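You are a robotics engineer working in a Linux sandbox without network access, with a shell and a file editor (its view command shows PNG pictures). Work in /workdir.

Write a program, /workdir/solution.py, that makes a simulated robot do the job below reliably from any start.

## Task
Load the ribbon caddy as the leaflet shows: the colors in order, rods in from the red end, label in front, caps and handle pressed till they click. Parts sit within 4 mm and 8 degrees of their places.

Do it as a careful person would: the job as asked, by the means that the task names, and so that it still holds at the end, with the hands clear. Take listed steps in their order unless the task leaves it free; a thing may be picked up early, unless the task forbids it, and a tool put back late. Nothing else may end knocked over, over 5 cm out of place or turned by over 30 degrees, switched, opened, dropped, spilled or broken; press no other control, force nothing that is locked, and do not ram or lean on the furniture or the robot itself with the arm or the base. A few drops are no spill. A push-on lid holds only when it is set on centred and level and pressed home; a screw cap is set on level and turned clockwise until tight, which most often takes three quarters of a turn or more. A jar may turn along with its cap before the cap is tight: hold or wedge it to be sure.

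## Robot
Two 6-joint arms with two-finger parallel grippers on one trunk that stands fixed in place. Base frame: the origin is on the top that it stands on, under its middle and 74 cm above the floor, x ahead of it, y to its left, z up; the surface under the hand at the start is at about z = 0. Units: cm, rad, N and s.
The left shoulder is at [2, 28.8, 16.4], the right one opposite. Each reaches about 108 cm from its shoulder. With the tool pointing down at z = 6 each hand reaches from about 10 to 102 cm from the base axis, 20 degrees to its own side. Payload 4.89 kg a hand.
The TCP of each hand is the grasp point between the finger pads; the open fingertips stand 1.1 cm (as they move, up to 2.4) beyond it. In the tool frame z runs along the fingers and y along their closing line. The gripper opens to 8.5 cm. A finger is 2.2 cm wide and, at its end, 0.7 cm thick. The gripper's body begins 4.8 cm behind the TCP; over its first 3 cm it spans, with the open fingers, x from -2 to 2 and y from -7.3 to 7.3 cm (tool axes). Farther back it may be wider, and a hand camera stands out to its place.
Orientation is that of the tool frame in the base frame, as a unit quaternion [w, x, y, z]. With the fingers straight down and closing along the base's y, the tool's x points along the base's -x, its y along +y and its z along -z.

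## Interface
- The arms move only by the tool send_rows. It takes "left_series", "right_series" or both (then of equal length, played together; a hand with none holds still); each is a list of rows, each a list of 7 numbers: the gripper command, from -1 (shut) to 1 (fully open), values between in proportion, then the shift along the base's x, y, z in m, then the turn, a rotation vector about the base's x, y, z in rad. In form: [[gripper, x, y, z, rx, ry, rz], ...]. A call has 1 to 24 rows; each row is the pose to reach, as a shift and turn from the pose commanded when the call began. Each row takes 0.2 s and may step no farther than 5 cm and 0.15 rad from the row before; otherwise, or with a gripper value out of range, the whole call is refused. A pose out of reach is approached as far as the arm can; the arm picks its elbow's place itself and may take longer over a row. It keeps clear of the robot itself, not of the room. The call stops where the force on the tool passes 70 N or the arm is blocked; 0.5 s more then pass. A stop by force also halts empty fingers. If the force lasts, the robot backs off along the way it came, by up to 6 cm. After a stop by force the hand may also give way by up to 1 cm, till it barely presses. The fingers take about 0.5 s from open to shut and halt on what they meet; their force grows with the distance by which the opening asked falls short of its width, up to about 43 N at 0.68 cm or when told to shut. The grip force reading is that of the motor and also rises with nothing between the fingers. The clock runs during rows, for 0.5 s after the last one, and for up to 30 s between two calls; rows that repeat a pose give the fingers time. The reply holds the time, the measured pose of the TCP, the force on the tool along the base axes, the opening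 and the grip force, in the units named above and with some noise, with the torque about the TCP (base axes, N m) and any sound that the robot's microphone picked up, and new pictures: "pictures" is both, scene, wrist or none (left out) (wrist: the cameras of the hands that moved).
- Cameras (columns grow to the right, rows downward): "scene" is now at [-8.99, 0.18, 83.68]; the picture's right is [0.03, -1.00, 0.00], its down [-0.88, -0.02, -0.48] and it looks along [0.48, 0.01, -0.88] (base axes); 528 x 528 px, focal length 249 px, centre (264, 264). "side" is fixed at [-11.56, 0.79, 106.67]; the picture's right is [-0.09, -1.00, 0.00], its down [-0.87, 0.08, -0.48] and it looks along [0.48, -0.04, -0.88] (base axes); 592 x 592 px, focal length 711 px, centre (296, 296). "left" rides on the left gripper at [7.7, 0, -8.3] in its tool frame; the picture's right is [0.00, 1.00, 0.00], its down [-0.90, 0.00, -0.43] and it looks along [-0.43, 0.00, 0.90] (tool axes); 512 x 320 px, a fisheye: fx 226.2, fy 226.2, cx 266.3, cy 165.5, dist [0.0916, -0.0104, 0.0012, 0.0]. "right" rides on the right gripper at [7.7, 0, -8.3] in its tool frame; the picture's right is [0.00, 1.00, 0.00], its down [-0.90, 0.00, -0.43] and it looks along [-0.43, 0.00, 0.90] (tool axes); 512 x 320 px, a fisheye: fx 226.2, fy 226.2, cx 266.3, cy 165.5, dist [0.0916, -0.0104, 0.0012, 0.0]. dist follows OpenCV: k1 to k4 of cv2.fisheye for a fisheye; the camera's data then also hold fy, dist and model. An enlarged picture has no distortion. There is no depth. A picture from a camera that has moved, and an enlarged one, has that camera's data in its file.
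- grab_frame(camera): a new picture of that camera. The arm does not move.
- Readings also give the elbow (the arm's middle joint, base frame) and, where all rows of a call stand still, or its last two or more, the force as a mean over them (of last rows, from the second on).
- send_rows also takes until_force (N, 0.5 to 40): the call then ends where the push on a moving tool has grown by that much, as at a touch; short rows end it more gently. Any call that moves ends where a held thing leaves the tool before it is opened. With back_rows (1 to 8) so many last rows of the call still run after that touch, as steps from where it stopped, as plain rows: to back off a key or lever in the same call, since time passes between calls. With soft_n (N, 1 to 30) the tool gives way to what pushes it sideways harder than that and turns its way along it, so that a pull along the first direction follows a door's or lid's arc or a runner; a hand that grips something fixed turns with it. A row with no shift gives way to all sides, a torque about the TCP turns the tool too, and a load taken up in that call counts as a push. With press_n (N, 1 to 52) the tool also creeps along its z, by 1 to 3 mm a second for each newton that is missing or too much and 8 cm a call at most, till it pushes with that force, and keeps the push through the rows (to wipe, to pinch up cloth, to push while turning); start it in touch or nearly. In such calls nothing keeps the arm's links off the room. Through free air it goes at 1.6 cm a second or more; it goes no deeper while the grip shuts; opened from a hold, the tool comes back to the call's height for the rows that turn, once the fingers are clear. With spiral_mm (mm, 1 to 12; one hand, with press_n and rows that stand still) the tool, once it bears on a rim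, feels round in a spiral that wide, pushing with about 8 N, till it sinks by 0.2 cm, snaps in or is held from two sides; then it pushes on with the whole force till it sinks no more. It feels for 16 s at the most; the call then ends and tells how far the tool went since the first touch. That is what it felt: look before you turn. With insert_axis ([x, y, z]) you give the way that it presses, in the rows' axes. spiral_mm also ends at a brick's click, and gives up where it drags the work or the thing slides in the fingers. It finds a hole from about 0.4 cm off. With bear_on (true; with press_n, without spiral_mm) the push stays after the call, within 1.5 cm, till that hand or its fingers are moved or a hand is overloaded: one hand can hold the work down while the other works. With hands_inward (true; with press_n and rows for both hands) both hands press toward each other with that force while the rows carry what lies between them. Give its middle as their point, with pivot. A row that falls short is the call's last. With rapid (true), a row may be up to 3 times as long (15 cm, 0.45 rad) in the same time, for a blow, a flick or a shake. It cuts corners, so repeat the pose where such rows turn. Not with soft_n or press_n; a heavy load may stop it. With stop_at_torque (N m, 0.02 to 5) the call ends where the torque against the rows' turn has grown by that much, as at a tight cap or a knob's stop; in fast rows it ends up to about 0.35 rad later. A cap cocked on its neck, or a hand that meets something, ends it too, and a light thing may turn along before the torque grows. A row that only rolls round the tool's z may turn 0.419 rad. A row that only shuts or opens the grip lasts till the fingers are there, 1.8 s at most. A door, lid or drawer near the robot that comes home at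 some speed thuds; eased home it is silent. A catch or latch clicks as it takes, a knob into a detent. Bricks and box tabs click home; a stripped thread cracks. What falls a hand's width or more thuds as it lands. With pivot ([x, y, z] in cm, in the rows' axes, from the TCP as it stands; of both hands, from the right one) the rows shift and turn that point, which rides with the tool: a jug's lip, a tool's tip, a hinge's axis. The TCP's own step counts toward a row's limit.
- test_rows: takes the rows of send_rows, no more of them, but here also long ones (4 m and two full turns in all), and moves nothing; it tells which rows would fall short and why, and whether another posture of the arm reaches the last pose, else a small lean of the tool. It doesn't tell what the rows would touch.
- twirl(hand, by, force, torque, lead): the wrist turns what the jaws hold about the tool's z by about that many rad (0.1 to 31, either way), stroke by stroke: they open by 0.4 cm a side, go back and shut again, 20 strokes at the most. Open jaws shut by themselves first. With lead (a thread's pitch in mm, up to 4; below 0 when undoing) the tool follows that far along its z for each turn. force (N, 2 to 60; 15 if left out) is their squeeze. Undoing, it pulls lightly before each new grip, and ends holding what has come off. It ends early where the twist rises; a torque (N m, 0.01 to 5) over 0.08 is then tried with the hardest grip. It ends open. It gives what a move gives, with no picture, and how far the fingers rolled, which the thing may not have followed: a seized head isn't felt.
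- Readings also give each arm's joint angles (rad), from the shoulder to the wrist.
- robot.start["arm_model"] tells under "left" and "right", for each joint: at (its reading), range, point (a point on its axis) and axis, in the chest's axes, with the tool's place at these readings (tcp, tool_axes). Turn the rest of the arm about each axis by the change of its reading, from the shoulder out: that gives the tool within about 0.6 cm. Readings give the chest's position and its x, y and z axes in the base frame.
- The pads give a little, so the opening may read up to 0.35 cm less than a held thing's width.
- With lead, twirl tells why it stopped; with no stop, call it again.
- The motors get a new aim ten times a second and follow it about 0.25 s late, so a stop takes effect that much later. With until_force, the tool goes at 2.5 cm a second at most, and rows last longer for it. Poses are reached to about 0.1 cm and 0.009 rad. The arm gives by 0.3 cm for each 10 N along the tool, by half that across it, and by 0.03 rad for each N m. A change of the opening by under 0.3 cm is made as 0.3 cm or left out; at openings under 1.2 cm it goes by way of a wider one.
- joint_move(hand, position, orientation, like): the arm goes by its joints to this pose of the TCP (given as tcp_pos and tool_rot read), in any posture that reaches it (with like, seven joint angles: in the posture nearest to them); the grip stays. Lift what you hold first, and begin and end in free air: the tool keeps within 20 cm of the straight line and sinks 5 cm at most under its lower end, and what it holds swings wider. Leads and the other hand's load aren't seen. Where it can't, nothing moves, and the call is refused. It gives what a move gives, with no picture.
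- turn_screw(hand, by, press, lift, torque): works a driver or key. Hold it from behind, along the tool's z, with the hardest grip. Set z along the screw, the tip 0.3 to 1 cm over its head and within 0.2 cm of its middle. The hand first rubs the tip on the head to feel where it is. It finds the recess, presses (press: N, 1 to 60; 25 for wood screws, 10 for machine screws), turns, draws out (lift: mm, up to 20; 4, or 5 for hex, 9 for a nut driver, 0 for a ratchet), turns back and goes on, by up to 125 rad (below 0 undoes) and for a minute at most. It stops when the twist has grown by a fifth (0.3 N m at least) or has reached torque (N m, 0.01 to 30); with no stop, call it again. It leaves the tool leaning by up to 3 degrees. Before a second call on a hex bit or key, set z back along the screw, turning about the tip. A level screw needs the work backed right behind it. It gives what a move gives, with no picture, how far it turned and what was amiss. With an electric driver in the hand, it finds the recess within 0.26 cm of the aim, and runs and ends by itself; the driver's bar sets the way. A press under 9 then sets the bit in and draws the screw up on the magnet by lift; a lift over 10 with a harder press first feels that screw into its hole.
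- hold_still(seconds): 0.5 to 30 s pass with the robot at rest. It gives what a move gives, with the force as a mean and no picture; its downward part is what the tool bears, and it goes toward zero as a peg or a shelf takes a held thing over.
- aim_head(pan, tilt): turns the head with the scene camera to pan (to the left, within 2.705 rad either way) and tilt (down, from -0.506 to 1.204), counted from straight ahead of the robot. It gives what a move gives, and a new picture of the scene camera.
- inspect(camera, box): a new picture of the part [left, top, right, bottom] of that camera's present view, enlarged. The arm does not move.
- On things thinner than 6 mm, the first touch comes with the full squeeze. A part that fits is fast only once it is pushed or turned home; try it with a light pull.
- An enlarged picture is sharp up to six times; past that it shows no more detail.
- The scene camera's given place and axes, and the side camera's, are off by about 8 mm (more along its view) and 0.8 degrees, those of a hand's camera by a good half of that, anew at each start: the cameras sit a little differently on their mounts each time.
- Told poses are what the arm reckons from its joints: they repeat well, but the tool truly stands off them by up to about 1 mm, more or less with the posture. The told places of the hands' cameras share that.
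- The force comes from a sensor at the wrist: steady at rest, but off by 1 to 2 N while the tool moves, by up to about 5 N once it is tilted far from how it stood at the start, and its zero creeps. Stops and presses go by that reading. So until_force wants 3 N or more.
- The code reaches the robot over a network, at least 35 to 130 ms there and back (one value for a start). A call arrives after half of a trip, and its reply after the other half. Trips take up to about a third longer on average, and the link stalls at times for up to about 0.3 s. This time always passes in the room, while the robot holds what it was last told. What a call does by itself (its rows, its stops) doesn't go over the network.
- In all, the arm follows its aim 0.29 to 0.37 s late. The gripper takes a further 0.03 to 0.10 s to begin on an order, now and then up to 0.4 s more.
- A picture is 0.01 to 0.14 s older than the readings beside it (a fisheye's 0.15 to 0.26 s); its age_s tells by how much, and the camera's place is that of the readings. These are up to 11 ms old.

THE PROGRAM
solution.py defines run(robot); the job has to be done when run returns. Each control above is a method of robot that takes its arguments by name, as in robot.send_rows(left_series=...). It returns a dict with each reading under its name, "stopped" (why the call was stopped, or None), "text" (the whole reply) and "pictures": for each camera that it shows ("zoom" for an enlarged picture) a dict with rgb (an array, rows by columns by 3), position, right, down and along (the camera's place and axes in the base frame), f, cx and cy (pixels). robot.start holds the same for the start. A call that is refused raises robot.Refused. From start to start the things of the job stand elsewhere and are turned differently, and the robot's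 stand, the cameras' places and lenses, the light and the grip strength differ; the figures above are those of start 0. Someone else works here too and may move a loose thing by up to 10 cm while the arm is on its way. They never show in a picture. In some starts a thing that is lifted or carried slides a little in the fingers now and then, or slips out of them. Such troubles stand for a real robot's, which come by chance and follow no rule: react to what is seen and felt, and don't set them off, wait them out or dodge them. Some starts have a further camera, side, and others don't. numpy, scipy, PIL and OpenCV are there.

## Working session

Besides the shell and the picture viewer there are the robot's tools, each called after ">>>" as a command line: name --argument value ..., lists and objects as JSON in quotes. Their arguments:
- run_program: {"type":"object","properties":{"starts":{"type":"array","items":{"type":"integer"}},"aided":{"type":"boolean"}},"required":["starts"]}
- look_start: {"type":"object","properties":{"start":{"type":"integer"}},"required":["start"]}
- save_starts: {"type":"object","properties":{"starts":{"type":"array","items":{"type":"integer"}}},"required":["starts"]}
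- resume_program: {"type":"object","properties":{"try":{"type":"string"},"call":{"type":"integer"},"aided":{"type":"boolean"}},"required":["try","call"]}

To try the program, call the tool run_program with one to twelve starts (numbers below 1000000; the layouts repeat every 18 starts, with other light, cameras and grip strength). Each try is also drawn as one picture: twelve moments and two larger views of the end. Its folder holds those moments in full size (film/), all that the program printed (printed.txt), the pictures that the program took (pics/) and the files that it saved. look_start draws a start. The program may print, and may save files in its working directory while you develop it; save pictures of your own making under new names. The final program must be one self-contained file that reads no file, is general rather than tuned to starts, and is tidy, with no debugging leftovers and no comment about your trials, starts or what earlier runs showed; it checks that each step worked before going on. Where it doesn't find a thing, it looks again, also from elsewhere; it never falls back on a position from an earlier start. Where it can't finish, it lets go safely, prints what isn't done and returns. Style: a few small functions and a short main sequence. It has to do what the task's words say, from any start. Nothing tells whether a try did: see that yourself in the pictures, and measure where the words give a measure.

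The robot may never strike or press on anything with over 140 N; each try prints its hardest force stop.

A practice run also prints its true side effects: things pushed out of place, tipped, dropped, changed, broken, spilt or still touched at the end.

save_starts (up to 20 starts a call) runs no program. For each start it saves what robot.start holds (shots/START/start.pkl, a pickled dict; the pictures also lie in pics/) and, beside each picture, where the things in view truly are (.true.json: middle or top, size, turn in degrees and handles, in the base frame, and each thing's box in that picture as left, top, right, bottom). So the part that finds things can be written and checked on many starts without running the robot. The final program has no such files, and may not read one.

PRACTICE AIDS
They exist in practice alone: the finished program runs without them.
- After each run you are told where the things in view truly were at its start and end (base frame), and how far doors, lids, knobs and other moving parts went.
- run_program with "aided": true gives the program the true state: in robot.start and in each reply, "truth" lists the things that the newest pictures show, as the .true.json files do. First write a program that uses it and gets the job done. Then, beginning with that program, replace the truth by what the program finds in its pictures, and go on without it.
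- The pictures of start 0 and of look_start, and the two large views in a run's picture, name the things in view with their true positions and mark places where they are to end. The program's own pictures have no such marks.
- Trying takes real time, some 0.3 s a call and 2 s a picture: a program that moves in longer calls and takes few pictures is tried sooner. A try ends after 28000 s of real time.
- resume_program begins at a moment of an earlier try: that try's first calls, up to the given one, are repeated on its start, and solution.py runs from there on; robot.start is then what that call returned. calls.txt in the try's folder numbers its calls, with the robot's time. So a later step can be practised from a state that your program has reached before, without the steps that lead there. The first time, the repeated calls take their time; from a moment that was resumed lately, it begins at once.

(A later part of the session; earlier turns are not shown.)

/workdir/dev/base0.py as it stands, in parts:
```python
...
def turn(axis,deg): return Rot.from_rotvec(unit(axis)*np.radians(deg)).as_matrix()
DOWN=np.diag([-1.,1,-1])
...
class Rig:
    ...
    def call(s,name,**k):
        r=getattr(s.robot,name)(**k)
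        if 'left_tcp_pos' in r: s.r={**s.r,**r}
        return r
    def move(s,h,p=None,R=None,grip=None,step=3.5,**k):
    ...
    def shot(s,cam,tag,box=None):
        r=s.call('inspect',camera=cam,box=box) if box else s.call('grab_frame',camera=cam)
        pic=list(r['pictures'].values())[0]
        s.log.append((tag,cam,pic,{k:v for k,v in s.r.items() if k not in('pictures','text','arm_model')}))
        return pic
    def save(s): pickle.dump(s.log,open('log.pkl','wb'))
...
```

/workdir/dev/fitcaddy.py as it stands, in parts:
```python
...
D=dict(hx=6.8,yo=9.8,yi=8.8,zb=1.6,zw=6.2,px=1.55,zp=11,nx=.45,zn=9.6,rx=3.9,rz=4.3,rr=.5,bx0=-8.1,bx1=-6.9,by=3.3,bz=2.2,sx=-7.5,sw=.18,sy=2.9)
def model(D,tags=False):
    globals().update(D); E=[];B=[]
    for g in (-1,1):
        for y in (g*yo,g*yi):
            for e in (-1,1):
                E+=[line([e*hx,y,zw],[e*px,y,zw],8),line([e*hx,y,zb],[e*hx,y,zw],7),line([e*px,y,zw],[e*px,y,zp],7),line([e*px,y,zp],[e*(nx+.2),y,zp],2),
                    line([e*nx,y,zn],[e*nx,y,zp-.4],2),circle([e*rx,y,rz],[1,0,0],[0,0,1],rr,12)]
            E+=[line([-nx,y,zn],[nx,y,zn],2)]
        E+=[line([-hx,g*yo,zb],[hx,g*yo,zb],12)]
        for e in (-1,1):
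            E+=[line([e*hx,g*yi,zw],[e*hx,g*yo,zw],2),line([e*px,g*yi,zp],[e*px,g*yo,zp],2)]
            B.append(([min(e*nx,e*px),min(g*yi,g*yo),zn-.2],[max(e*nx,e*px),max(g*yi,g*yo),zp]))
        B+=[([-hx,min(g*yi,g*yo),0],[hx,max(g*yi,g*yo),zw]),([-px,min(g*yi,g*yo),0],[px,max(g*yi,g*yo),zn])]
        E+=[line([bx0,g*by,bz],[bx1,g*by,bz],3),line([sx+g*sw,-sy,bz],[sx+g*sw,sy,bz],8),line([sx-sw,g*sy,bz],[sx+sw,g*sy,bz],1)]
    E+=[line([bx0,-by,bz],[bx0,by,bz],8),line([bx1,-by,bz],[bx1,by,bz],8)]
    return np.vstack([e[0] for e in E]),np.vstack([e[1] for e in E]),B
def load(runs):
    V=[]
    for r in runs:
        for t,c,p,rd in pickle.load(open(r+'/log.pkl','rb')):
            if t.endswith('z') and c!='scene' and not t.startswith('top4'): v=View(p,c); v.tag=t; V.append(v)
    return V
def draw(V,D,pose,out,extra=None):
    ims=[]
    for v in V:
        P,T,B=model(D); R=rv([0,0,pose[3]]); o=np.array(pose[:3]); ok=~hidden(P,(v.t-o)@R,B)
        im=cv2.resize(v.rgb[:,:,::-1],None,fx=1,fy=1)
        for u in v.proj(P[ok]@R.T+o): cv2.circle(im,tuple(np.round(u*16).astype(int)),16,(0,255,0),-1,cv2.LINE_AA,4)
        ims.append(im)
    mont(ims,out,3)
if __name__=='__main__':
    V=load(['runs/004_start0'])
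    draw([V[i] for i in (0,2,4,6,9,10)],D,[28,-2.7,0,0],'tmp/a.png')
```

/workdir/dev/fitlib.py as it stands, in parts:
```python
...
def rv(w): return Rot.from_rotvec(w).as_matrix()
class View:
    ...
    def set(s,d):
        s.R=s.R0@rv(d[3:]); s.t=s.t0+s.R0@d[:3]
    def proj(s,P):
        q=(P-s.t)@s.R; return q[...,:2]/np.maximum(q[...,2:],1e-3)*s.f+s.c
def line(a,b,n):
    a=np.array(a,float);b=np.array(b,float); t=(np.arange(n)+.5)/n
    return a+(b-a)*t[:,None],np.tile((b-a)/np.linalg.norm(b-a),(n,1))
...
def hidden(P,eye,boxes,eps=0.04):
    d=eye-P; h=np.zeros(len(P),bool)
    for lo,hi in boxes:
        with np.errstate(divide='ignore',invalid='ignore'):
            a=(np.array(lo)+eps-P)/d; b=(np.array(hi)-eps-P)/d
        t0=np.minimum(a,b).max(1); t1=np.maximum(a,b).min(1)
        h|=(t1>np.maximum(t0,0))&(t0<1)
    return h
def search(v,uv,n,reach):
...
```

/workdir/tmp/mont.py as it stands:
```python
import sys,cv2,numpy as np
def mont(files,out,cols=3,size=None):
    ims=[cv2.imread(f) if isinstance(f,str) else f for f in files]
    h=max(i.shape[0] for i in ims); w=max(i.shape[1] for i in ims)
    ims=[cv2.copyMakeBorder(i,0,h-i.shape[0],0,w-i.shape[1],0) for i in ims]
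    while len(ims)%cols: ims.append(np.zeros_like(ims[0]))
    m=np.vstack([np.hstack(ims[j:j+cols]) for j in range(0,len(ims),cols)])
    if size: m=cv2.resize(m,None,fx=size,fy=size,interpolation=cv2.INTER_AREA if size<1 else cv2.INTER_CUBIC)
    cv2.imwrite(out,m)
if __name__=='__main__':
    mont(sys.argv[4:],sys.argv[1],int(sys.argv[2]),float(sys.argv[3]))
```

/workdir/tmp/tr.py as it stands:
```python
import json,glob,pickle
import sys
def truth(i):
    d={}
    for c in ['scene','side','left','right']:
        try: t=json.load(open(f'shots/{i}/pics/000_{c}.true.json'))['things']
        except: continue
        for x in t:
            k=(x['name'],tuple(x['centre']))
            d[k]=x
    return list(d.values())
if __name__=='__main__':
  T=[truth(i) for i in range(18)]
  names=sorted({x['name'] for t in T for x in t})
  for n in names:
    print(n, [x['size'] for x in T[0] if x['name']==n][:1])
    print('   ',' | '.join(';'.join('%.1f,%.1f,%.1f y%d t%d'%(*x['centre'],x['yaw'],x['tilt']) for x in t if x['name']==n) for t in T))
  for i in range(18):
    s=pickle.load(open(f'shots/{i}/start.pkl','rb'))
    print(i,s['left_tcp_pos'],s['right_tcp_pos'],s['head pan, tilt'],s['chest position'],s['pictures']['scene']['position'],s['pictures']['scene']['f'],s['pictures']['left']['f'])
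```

View /workdir/tmp/a.png

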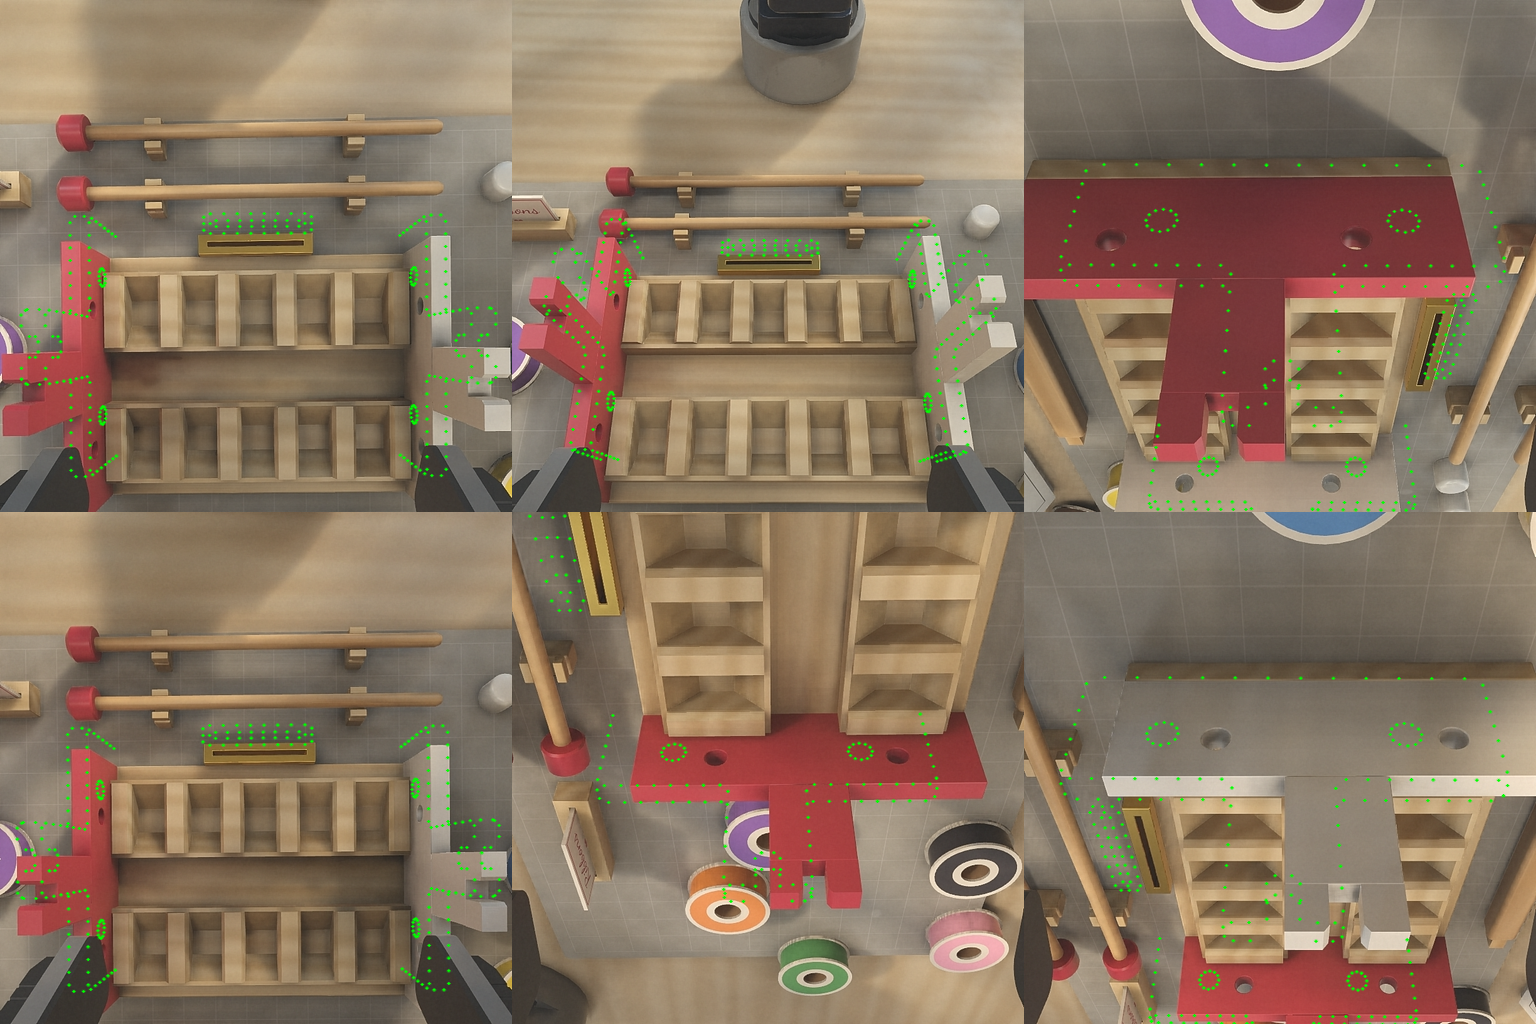

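```bash
cd /workdir; cat > tmp/ba.py <<'E'
import sys; sys.path.insert(0,'dev')
from fitcaddy import *
V=load(['runs/004_start0'])
obs=[(4,'rx,-yo,rz',86,240),(4,'-rx,-yo,rz',332,239),(4,'-hx,-yo,zw',450,277),(4,'-hx,-yo,zb',425,177),(4,'px,-yo,zp',131,442),(4,'-px,-yo,zp',260,442),(4,'rx,yi,rz',160,483),(4,'-rx,yi,rz',307,483),
(10,'-rx,yo,rz',190,227),(10,'rx,yo,rz',430,226),(10,'-hx,yo,zw',79,263),(10,'-hx,yo,zb',104,166),(10,'-px,yo,zp',260,420),(10,'px,yo,zp',388,420),(10,'-rx,-yi,rz',219,473),(10,'rx,-yi,rz',363,473),
(9,'-rx,-yi,rz',203,246),(9,'rx,-yi,rz',385,244),(9,'-hx,-yi,zw',119,273),(9,'hx,-yi,zw',474,271),(9,'bx0,-by,bz',78,103),(9,'bx1,-by,bz',109,103),
(0,'-hx,-yo,zw',62,241),(0,'-hx,-yi,zw',80,241),(0,'-hx,yi,zw',431,236),(0,'-hx,yo,zw',449,236),(0,'bx0,-by,bz',199,236),(0,'bx0,by,bz',312,233),(0,'bx1,-by,bz',199,255),(0,'bx1,by,bz',313,253),
(2,'bx0,-by,bz',207,256),(2,'bx0,by,bz',308,254),(2,'-hx,-yo,zw',87,238),(2,'-hx,yo,zw',426,236),
(6,'-hx,-yo,zw',72,237),(6,'-hx,-yi,zw',90,237),(6,'-hx,yi,zw',431,233),(6,'-hx,yo,zw',449,233),(6,'bx0,-by,bz',204,232),(6,'bx0,by,bz',315,231),(6,'bx1,-by,bz',204,252),(6,'bx1,by,bz',315,251),
(4,'nx,-yo,zn',182,394),(4,'-nx,-yo,zn',215,394)]
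K=list(D); x0=np.r_[[D[k] for k in K],29.5,-2.7,0,np.zeros(12)]
def unpack(x):
    d=dict(zip(K,x)); pose=[x[len(K)],x[len(K)+1],0,x[len(K)+2]]
    for v in V: v.set(x[-12:-6] if v.cam=='left' else x[-6:])
    return d,pose
sig=np.r_[np.ones(len(K)),3,3,.1,[.4]*3,[.008]*3,[.4]*3,[.008]*3]
def res(x):
    d,pose=unpack(x); R=rv([0,0,pose[3]])
    return np.r_[np.concatenate([V[i].proj(R@np.array(eval(e,{},d))+pose[:3])-[u,w] for i,e,u,w in obs]),(x-x0)/sig]
x=least_squares(res,x0,loss='soft_l1').x
x[K.index('sx')]=(x[K.index('bx0')]+x[K.index('bx1')])/2
print({k:round(float(a),3) for k,a in zip(K,x)},x[len(K):],np.abs(res(x)[:2*len(obs)]).max())
for reach in (5,4,3,2,2):
    d,pose=unpack(x); P,T,B=model(d); R=rv([0,0,pose[3]]); M=[]
    for v in V:
        W=P@R.T+pose[:3]; uv=v.proj(W); t=v.proj(W+.01*T@R.T)-uv; t/=np.linalg.norm(t,axis=1)[:,None]; n=np.stack([t[:,1],-t[:,0]],1)
        ok=~hidden(P,(v.t-pose[:3])@R,B)&(uv>4).all(1)&(uv<508).all(1)
        s,g=search(v,uv[ok],n[ok],reach); i=np.flatnonzero(ok)[g>5]
        M.append((i,n[i],uv[i]+n[i]*s[g>5,None]))
    def res2(x):
        d,pose=unpack(x); P=model(d)[0]@rv([0,0,pose[3]]).T+pose[:3]
        return np.r_[np.concatenate([((v.proj(P[i])-u)*n).sum(1) for v,(i,n,u) in zip(V,M)]),(x-x0)/sig]
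    x=least_squares(res2,x,loss='cauchy',f_scale=.7).x
    r=res2(x)[:-len(x)]; print(reach,len(r),np.median(np.abs(r)))
print({k:round(float(a),3) for k,a in zip(K,x)},x[len(K):])
k=0
for v,(i,n,u) in zip(V,M): print(v.cam,v.tag,len(i),np.median(np.abs(r[k:k+len(i)])).round(2),end='; '); k+=len(i)
d,pose=unpack(x); pickle.dump((d,pose,x[-12:-6],x[-6:]),open('tmp/cal0.pkl','wb'))
draw([V[i] for i in (0,1,4,8,9,11)],d,pose,'tmp/a.png')
E
python3 tmp/ba.py
```

```text
{'hx': 7.152, 'yo': 9.811, 'yi': 8.891, 'zb': 1.798, 'zw': 6.265, 'px': 1.601, 'zp': 11.466, 'nx': 0.426, 'zn': 10.128, 'rx': 3.818, 'rz': 4.697, 'rr': 0.5, 'bx0': -8.34, 'bx1': -7.154, 'by': 3.369, 'bz': 2.469, 'sx': -7.747, 'sw': 0.18, 'sy': 2.9} [29.445 -2.684  0.001 -0.189  0.154 -0.267  0.002 -0.     0.004  0.249 -0.356  0.567 -0.002 -0.008  0.009] 3.021206909943146
5 2264 0.43269504849829776
4 2246 0.42402520662879506
3 2221 0.4172060528431993
2 2184 0.40150098134105344
2 2178 0.3989251900464381
{'hx': 7.178, 'yo': 9.833, 'yi': 8.851, 'zb': 1.877, 'zw': 6.25, 'px': 1.603, 'zp': 11.473, 'nx': 0.43, 'zn': 10.056, 'rx': 3.8, 'rz': 4.686, 'rr': 0.46, 'bx0': -8.375, 'bx1': -7.229, 'by': 3.389, 'bz': 2.433, 'sx': -7.805, 'sw': 0.143, 'sy': 2.846} [29.443 -2.731  0.001 -0.128  0.172 -0.243  0.003 -0.003  0.005  0.308 -0.362  0.686 -0.001 -0.011  0.008]
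right topz 229 0.3; right frontz 125 0.17; right backz 230 0.33; right side3z 134 0.48; right sidez 186 0.49; right side5z 177 0.68; left topz 218 0.61; left frontz 141 0.26; left backz 209 0.9; left side3z 140 0.16; left sidez 202 0.4; left side5z 187 0.41; 
```

View /workdir/tmp/a.png

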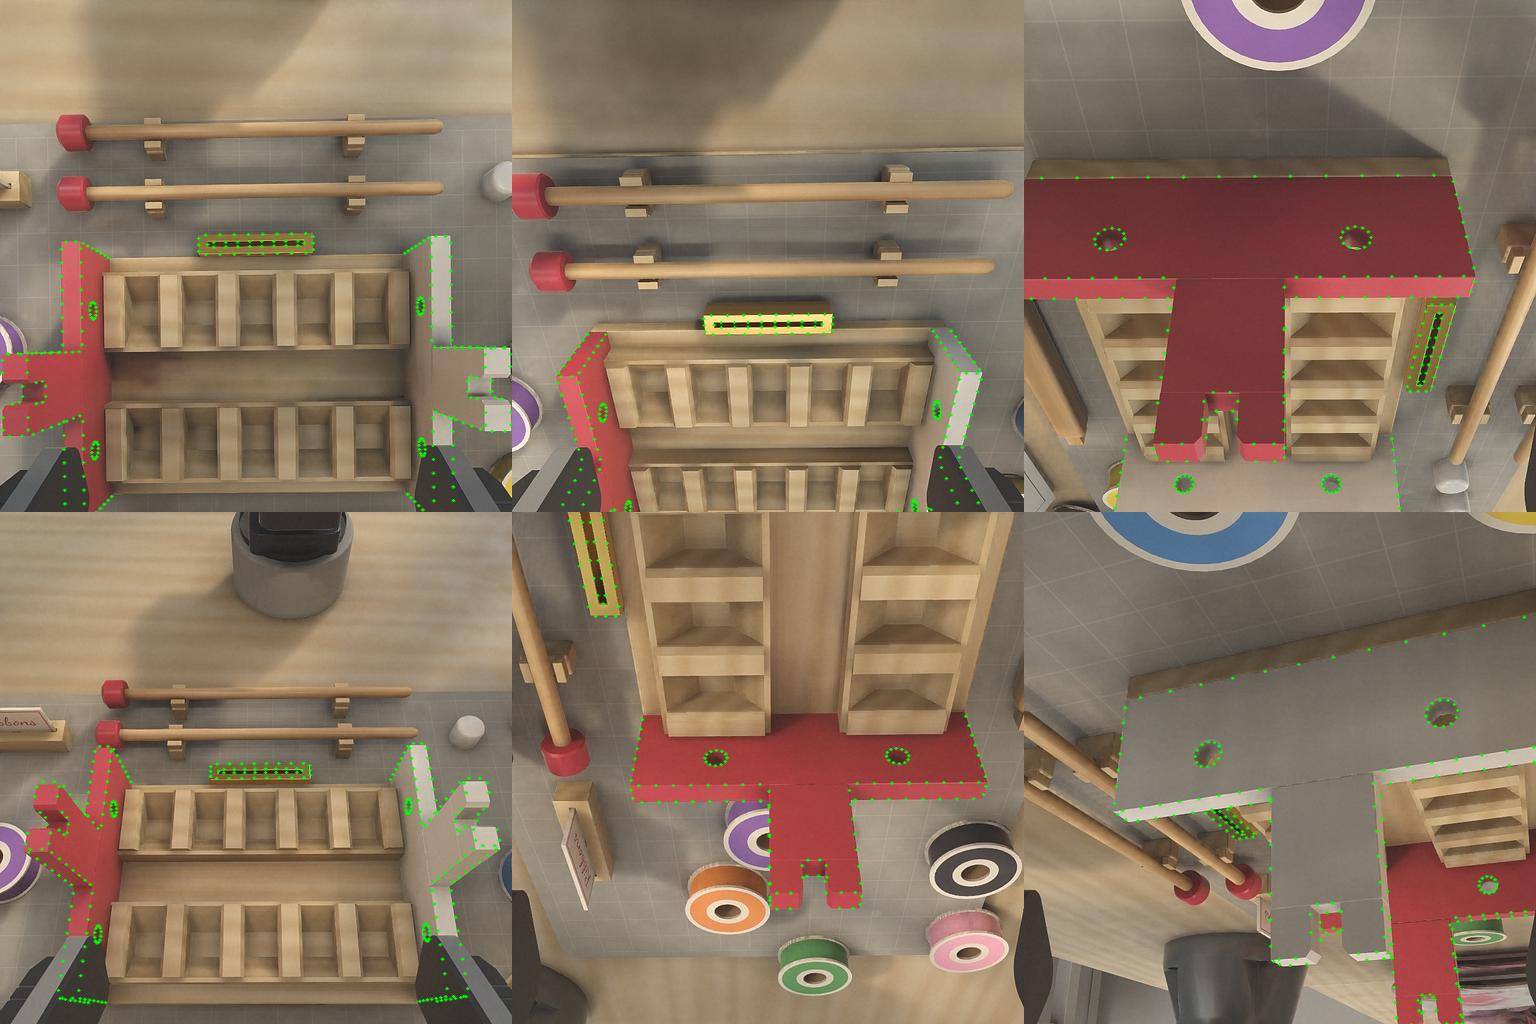

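```bash
cd /workdir; cat > dev/ortho.py <<'E'
import sys; sys.path.insert(0,'dev'); sys.path.insert(0,'tmp')
from fitlib import *; from mont import mont
def ortho(v,o,u,w,ur,wr,s=80,tick=0.5):
    a=np.arange(ur[0],ur[1],1/s); b=np.arange(wr[0],wr[1],1/s)
    P=np.array(o,float)+a[None,:,None]*np.array(u,float)+b[:,None,None]*np.array(w,float)
    g=v.proj(P).astype(np.float32)
    im=cv2.remap(np.ascontiguousarray(v.rgb[:,:,::-1]),g[...,0],g[...,1],cv2.INTER_CUBIC)
    ov=im.copy()
    for t in np.arange(np.ceil(ur[0]/tick)*tick,ur[1],tick):
        x=int(round((t-ur[0])*s)); cv2.line(ov,(x,0),(x,im.shape[0]),(255,255,0),1)
        if abs(t-round(t))<1e-6: cv2.putText(im,'%d'%round(t),(x+2,12),0,.45,(0,255,255),1); cv2.putText(ov,'%d'%round(t),(x+2,12),0,.45,(0,255,255),1)
    for t in np.arange(np.ceil(wr[0]/tick)*tick,wr[1],tick):
        y=int(round((t-wr[0])*s)); cv2.line(ov,(0,y),(im.shape[1],y),(255,255,0),1)
        if abs(t-round(t))<1e-6: cv2.putText(im,'%d'%round(t),(2,y-2),0,.45,(0,255,255),1); cv2.putText(ov,'%d'%round(t),(2,y-2),0,.45,(0,255,255),1)
    return cv2.addWeighted(im,.75,ov,.25,0)
E
cat > tmp/t.py <<'E'
import sys; sys.path.insert(0,'dev')
from ortho import *
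d,pose,dl,dr=pickle.load(open('tmp/cal0.pkl','rb'))
def get(run,tag,cam):
    for t,c,p,rd in pickle.load(open(run+'/log.pkl','rb')):
        if t==tag and c==cam:
            v=View(p,c); v.set(dl if c=='left' else dr); v.rd=rd; return v
X,Y,Z=np.eye(3); o=np.array([pose[0],pose[1],0.06])
a='runs/003_start0';b='runs/004_start0'
if __name__=='__main__':
  ims=[ortho(get(a,'top2z','right'),o+3.4*Z,Y,X,(-10,-2),(-7.5,-1)),
   ortho(get(b,'side3z','left'),o-4.4*Y,X,-Z,(-8,0),(-6,-.5)),
   ortho(get(b,'side3z','left'),o-7.7*Y,X,-Z,(-8,0),(-6,-.5)),
   ortho(get(a,'top4z','right'),o+2.4*Z,Y,X,(-16,-8),(-15.5,-9)),
   ortho(get(a,'top4z','left'),o+2.4*Z,Y,X,(9,17),(-15.5,-9)),
   ortho(get(b,'side5z','right'),[28,-19.7,2.66],X,-Y,(-4,4),(-3.2,3.2)),
   ortho(get(b,'side5z','right'),o-9.85*Y,X,-Z,(-4,4),(-12.5,-6)),
   ortho(get(a,'top3z','right'),o+2.4*Z,Y,X,(-1,7),(-13,-6.5)),
   ortho(get(a,'top4z','right'),o+1.9*Z,Y,X,(-21.5,-13.5),(-14.5,-8)),
  ]
  mont(ims,'tmp/a.png',3)
E
python3 tmp/t.py
```

```text
(no output)
```

View /workdir/tmp/a.png

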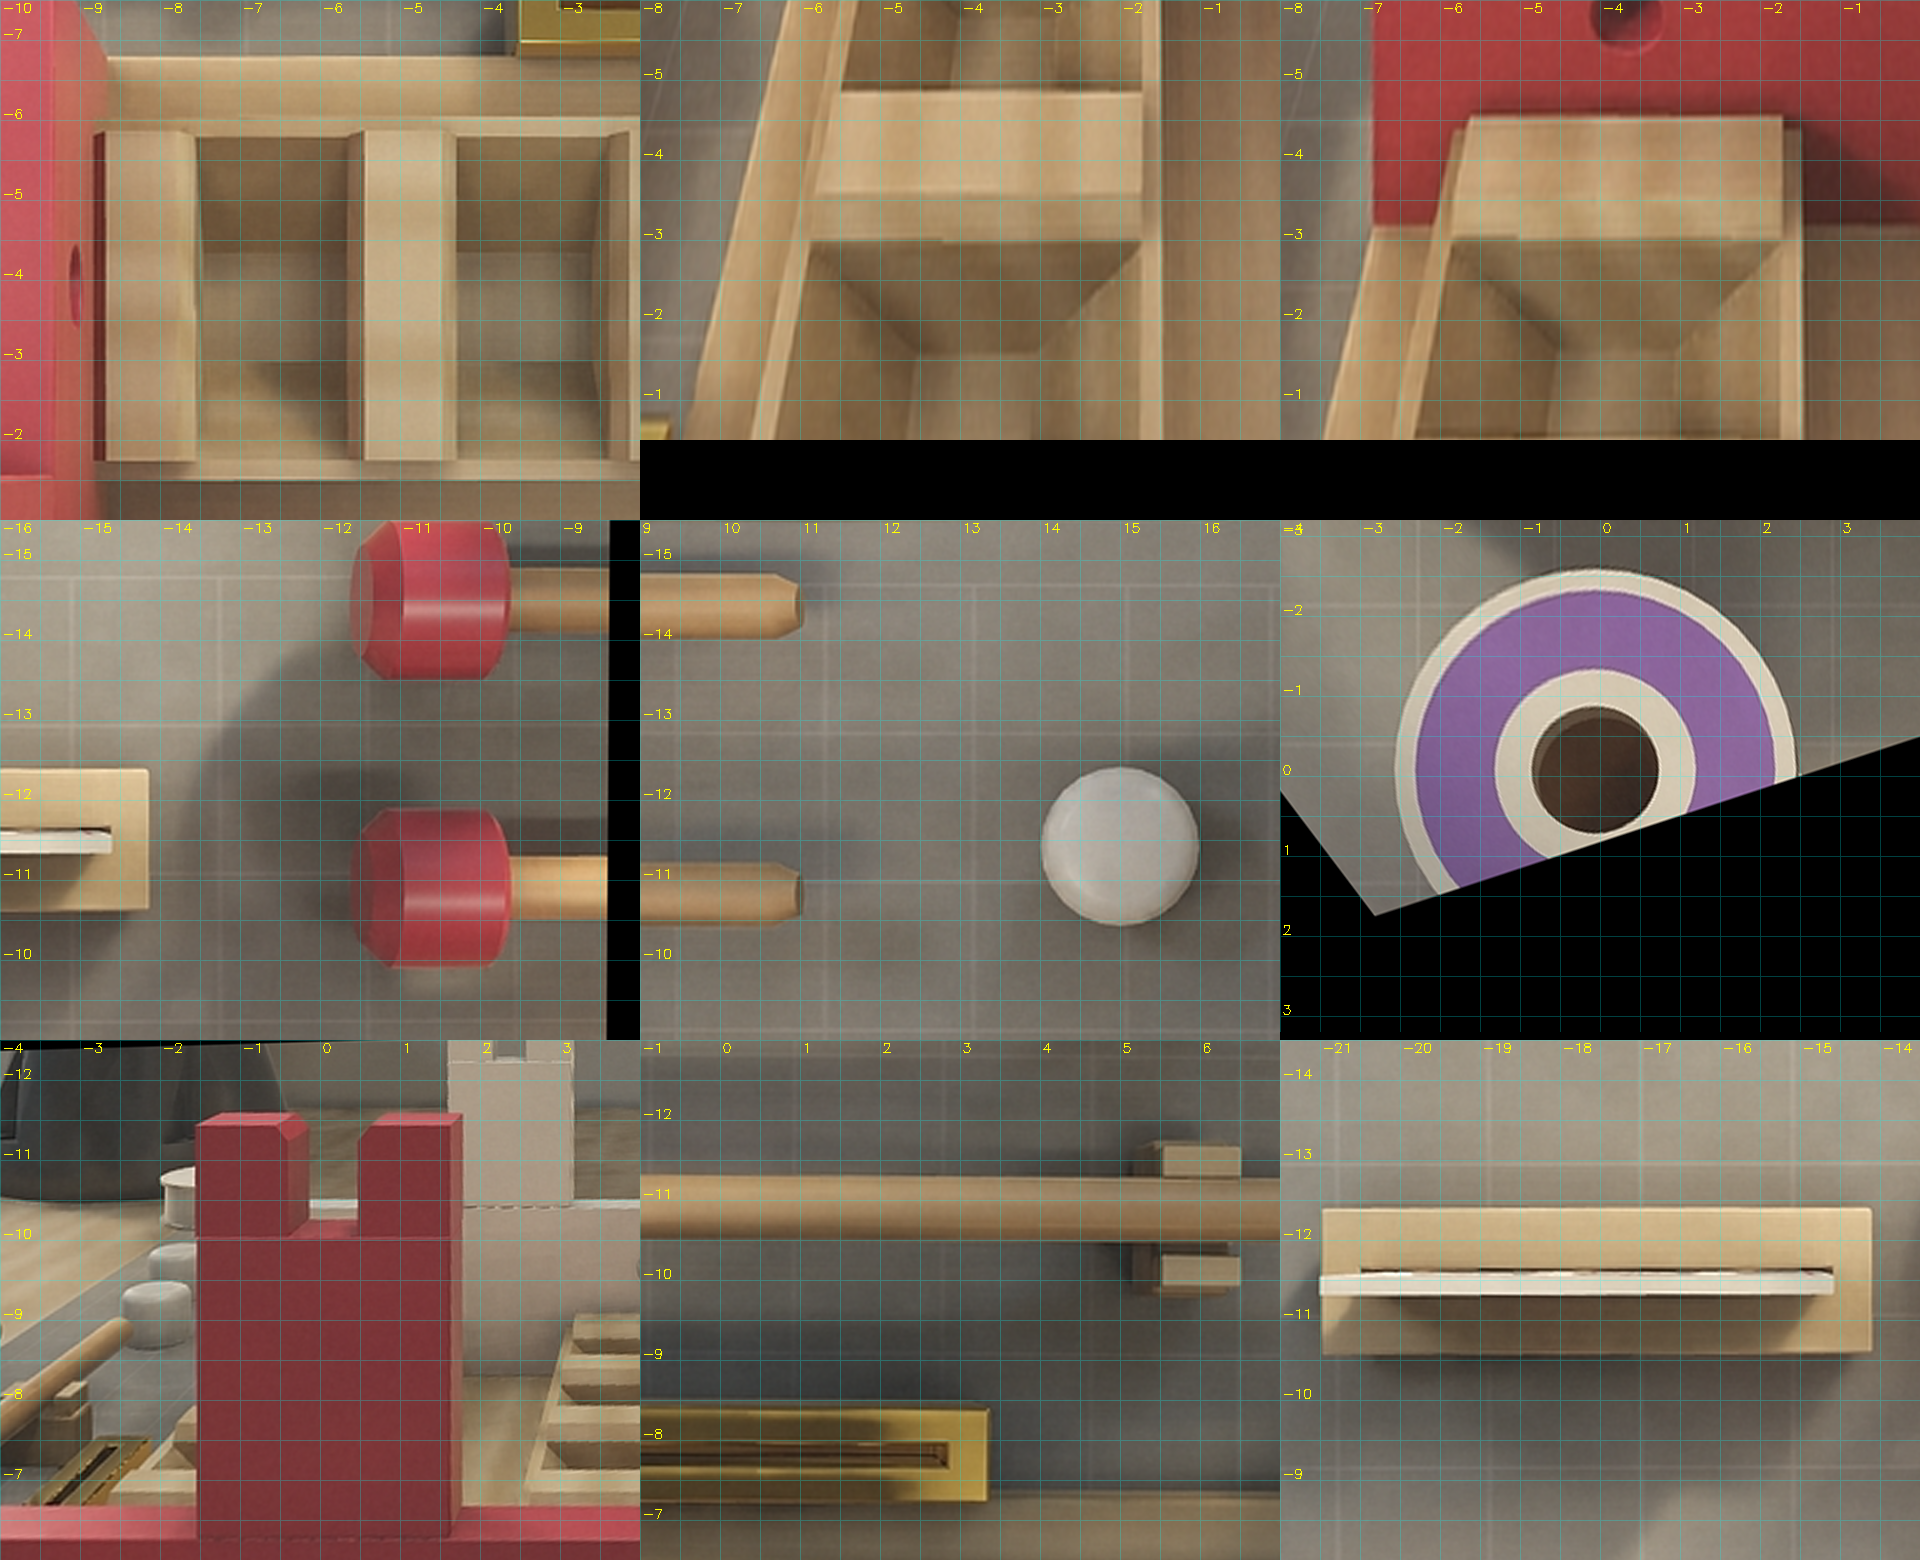

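```bash
cd /workdir
cat > tmp/t2.py <<'E'
import sys; sys.path.insert(0,'tmp')
from t import *
ims=[]
for tag in ('fingersz1','fingersz0','fingersz-1'):
    v=get(b,tag,'left'); w,x,y,z=v.rd['left_tool_rot']; R=Rot.from_quat([x,y,z,w]).as_matrix(); p=np.array(v.rd['left_tcp_pos'])
    print(R.T@(v.t0-p),R.T@v.R0)
    ims.append(ortho(v,p+R[:,0]*1.1,R[:,1],-R[:,2],(-6.5,6.5),(-3.5,5),s=48))
L=pickle.load(open('runs/002_start0/log.pkl','rb')) if 0 else None
ims.append(ortho(get(b,'side3z','left'),o+1.5*Z,X,Y,(6,12.5),(-12,-5.5),s=60))
ims.append(ortho(get(a,'topz','left'),o+1.9*Z,Y,X,(2,12),(7,13),s=60))
L=pickle.load(open(b+'/log.pkl','rb'))
ims+= [L[10][2]['rgb'][:408,:,::-1]]
mont(ims,'tmp/a.png',3)
E
python3 tmp/t2.py
```

```text
[ 7.76017936 -0.0251609  -8.27008968] [[-1.61380057e-03 -9.02746816e-01 -4.30169248e-01]
 [ 9.99998681e-01 -1.37859898e-03 -8.58435604e-04]
 [ 1.81919120e-04 -4.30170066e-01  9.02747850e-01]]
[ 7.7134761  -0.02847433 -8.26542653] [[ 5.83483476e-04 -9.03585276e-01 -4.28407877e-01]
 [ 9.99999819e-01  5.89103621e-04  1.19460953e-04]
 [ 1.44433474e-04 -4.28407869e-01  9.03585456e-01]]
[ 7.71345606 -0.02851431 -8.27542643] [[ 7.00083481e-04 -9.03585111e-01 -4.28408049e-01]
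 [ 9.99999748e-01  6.84240509e-04  1.90971593e-04]
 [ 1.20575054e-04 -4.28408075e-01  9.03585362e-01]]
```

View /workdir/tmp/a.png

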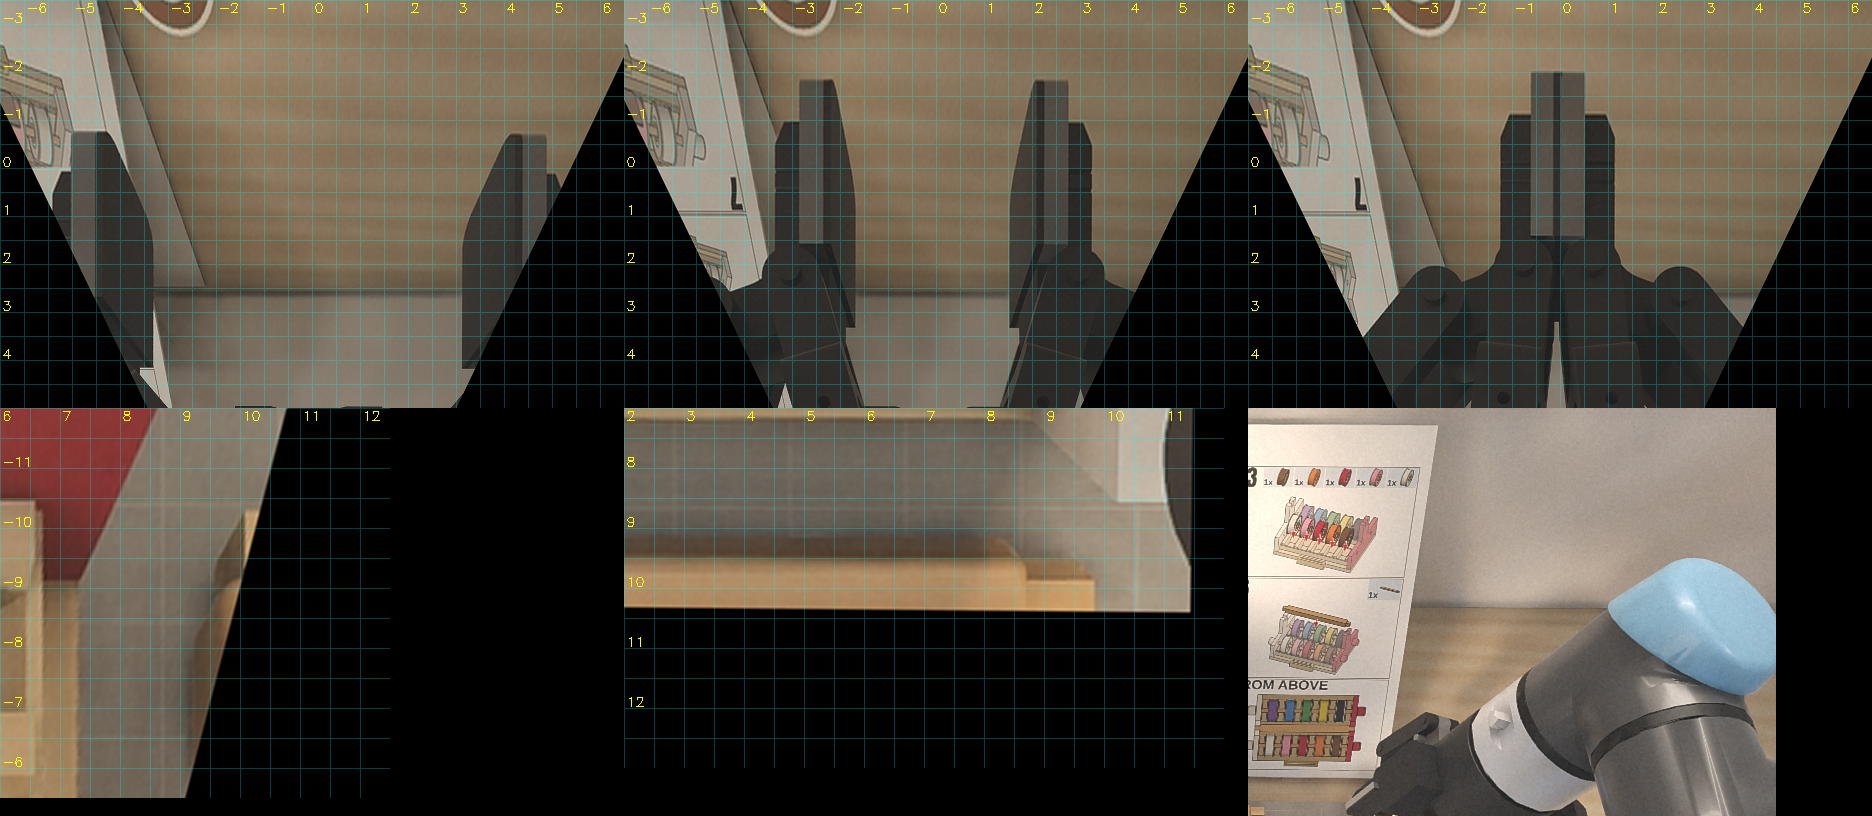

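```bash
cd /workdir; cat dev/base0.py > solution.py; cat >> solution.py <<'E'
def tip(w): return 1.1+5.715*(math.sqrt(1-((w/2-.53)/5.715)**2)-.759)
def G(w): return w/8.52*2-1
def brief(r,h): print('   ',r['stopped'],r[h+'_tcp_pos'],r[h+'_wrist_force'],r[h+'_opening'],r[h+'_finger_force'],{k:v for k,v in r.items() if k not in KEYS})
def run(robot):
    global KEYS
    KEYS=set(robot.start)|{'left joints allow a turn about the tool\'s z of','right joints allow a turn about the tool\'s z of'}
    g=Rig(robot)
    c=np.array([29.44,-2.72,0.])
    g.move('left',[35,15,25],DOWN)
    R=turn(Z,90)@DOWN
    print({k:v for k,v in robot.test_rows(right_series=[[1,0,0,0,0,0,0],[1,-.5,0,-.1,0,0,0]]).items()})
    g.move('right',[35,-25,15],R,grip=G(6.6))
    for i in range(4): g.move('right',[35,-25,15],R)
    for i in range(3): 
        r=g.call('send_rows',right_series=[[G(6.6),0,0,0,0,0,0]]*2); print(r['right_tcp_pos'],r['right_joint angles'])
    for i in range(5): 
        r=g.call('send_rows',right_series=[[G(6.6),0.0003,0,0,0,0,0]]*2); print(r['right_tcp_pos'],r['right_joint angles'])
    for i in range(5): 
        r=g.call('send_rows',right_series=[[G(6.6),0,0,0,0,0,0.002]]*2); print(r['right_tcp_pos'],r['right_joint angles'])
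    for w,x in ((5,33),(0,33)):
        g.move('right',[x,-27,5],R,grip=G(w)); g.call('hold_still',seconds=1)
        r=g.move('right',[x,-27,2],R,step=.3,until_force=4); brief(r,'right'); print(r['text'] if w else '', 'tip',tip(w))
        g.move('right',[x,-27,8],R)
    g.move('right',[39.3,-22.6,10],R,grip=G(6.6))
    g.move('right',[39.3,-22.6,0.8+.25+tip(5)],R,step=1.5)
    r=g.move('right',grip=-1); brief(r,'right')
    g.move('right',[39.3,-22.6,10],R)
    off=0.25+tip(5)-0.9
    H=np.array([35,c[1]-21,13]); RA=turn(X,45)@R; RB=turn(X,-45)@DOWN
    r=g.move('right',H-RA[:,2]*off,RA); brief(r,'right')
    g.move('left',H-RB[:,2]*9,RB,grip=G(3.4))
    r=g.move('left',H-RB[:,2]*3.4,RB,step=1.5); brief(r,'left')
    g.shot('left','h1'); g.shot('right','h1'); g.shot('scene','h1',[270,200,400,330])
    r=g.move('left',grip=-1); brief(r,'left'); brief(r,'right')
    r=g.move('right',grip=G(6.6)); brief(r,'left')
    g.move('right',H-RA[:,2]*8,RA)
    g.move('right',[35,-35,20],R)
    P=c+[3.8,-6.6,4.5+3.4]
    g.move('left',H+[0,0,7],DOWN)
    g.move('left',P+[0,0,11],DOWN)
    g.shot('left','p0')
    g.move('left',P+[0,0,2],DOWN)
    g.shot('left','p1')
    r=g.move('left',P-[0,0,.5],DOWN,step=.3,until_force=4); brief(r,'left')
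    r=g.move('left',grip=G(2.5)); brief(r,'left')
    g.move('left',P+[0,0,11],DOWN)
    g.shot('left','p2')
    g.save()
E
```

```text
(no output)
```

>>> run_program --starts '[0]' --aided true

```text
start 0: the program ran to its end; ended at 66 s after 51 calls; force stops 0; side effects: none; picture: runs/005_start0/film.png
truly, at the start (base frame, cm): purple satin reel middle [28.0, -19.7, 1.7], turned -90.0 degrees; blue satin reel middle [29.0, 15.3, 1.7], turned 73.0 degrees; green satin reel middle [30.9, -34.4, 1.7], turned 121.0 degrees; yellow satin reel middle [37.0, 13.8, 1.7], turned -90.0 degrees; black satin reel middle [39.3, -22.6, 1.7], turned 45.0 degrees; white satin reel middle [14.7, 28.5, 1.7], turned 116.0 degrees; pink satin reel middle [40.7, -31.3, 1.7], turned -138.0 degrees; red satin reel middle [36.6, 30.7, 1.4], turned -134.0 degrees; orange satin reel middle [25.4, -26.2, 1.7], turned -87.0 degrees; brown satin reel middle [43.3, 22.6, 1.4], turned -171.0 degrees; red headed rod middle [18.6, -2.9, 2.4], turned -180.0 degrees; red headed rod middle [15.0, -2.9, 2.4], turned -180.0 degrees; caddy label middle [18.0, -20.2, 2.8], turned -90.0 degrees; white rod cap middle [18.0, 12.3, 1.6], turned -90.0 degrees; white rod cap middle [17.0, 17.0, 1.6], turned 149.0 degrees; caddy handle middle [39.7, -2.7, 1.5], turned -90.0 degrees
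truly, at the end (base frame, cm): purple satin reel middle [28.0, -19.7, 1.7], turned -90.0 degrees; blue satin reel middle [29.0, 15.3, 1.7], turned 73.0 degrees; green satin reel middle [30.9, -34.4, 1.7], turned 121.0 degrees; yellow satin reel middle [37.0, 13.8, 1.7], turned -90.0 degrees; black satin reel middle [33.3, -9.3, 4.6], turned 0.0 degrees; white satin reel middle [14.7, 28.5, 1.7], turned 116.0 degrees; pink satin reel middle [40.7, -31.3, 1.7], turned -138.0 degrees; red satin reel middle [36.6, 30.7, 1.4], turned -134.0 degrees; orange satin reel middle [25.4, -26.2, 1.7], turned -87.0 degrees; brown satin reel middle [43.3, 22.6, 1.4], turned -171.0 degrees; red headed rod middle [18.6, -2.9, 2.4], turned -180.0 degrees; red headed rod middle [15.0, -2.9, 2.4], turned -180.0 degrees; caddy label middle [18.0, -20.2, 2.8], turned -90.0 degrees; white rod cap middle [18.0, 12.3, 1.6], turned -90.0 degrees; white rod cap middle [17.0, 17.0, 1.6], turned 149.0 degrees; caddy handle middle [39.7, -2.7, 1.5], turned -90.0 degrees
to [ 35.   -21.32  15.4 ] err [0.03 0.02 0.05] [-0.0031  0.0063 -0.0004] q [0.759, 0.424, 0.0, 1.953, 2.981, 1.026, 0.935]
    None [35.03, -21.3, 15.45] [-1.2, -0.1, 3.8] 3.41 0.1 {}
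left to [ 35.03 -21.3   15.45] err [0.   0.03 0.  ] [0. 0. 0.] q [0.759, 0.424, 0.0, 1.953, 2.981, 1.026, 0.935]
    None [35.03, -21.27, 15.45] [-0.9, 1.1, 4.3] 1.8 43.1 {'left_mean force': [-1.08, 0.63, 3.71], 'right_mean force': [-3.98, 0.64, -1.39]}
    None [35.02, -24.74, 14.1] [-4.6, 0.4, -1.7] 4.99 42.2 {'left_mean force': [-1.08, 0.63, 3.71], 'right_mean force': [-3.98, 0.64, -1.39]}
right to [ 35.02 -24.74  14.1 ] err [0. 0. 0.] [0. 0. 0.] q [-0.476, -0.417, 0.0, 2.52, 1.677, 0.89, -2.203]
    None [35.03, -21.29, 15.44] [-0.9, 0.4, 3.7] 1.8 43.5 {'left_mean force': [-0.97, 0.47, 3.71], 'right_mean force': [-3.98, 0.97, -1.15]}
right to [ 35.   -29.38  18.66] err [-0.03 -0.03 -0.03] [0.0008 0.001  0.005 ] q [-0.628, -0.469, 0.0, 2.391, 1.386, 0.963, -2.374]
right to [ 35 -35  20] err [ 0.05 -0.04  0.  ] [ 0.0071 -0.0042 -0.0014] q [-0.237, -0.534, 0.0, 2.332, 1.798, 1.564, -1.805]
left to [ 35.   -23.72  20.  ] err [ 0.   -0.01 -0.01] [ 0.004 -0.002  0.   ] q [0.969, 0.553, 0.0, 1.232, 1.784, 1.573, 0.969]
left to [33.24 -9.32 18.9 ] err [-0.05 -0.02 -0.03] [-0.006  0.     0.   ] q [0.85, 0.239, 0.0, 1.714, 1.958, 1.567, 0.85]
left to [33.24 -9.32  9.9 ] err [-0.01 -0.02 -0.01] [-0.002  0.002  0.   ] q [0.85, 0.344, 0.0, 1.833, 2.176, 1.567, 0.85]
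stopped stopped in row 9 (left hand): the force on the tool changed by as much as was asked; the commanded pose now lies on the row's line, as far along as the tool got
left to [33.24 -9.32  7.4 ] err [0.04 0.01 0.6 ] [-0.002  0.002  0.   ] q [0.848, 0.37, 0.0, 1.854, 2.224, 1.567, 0.848]
    stopped in row 9 (left hand): the force on the tool changed by as much as was asked; the commanded pose now lies on the row's line, as far along as the tool got [33.28, -9.31, 8.0] [-0.4, 0.0, 1.7] 1.8 43.0 {'stopped in row 9 (left hand)': "the force on the tool changed by as much as was asked; the commanded pose now lies on the row's line, as far along as the tool got"}
left to [33.28 -9.31  8.  ] err [ 0.    0.   -0.01] [0. 0. 0.] q [0.848, 0.37, 0.0, 1.854, 2.224, 1.567, 0.848]
    None [33.28, -9.31, 7.99] [-0.5, 0.0, 1.2] 2.52 0.0 {'left_mean force': [-0.6, 0.03, 1.27], 'right_mean force': [-0.48, 0.9, 0.84]}
left to [33.24 -9.32 18.9 ] err [-0.01  0.04  0.04] [0.006 0.002 0.   ] q [0.852, 0.243, 0.0, 1.707, 1.944, 1.574, 0.852]
```

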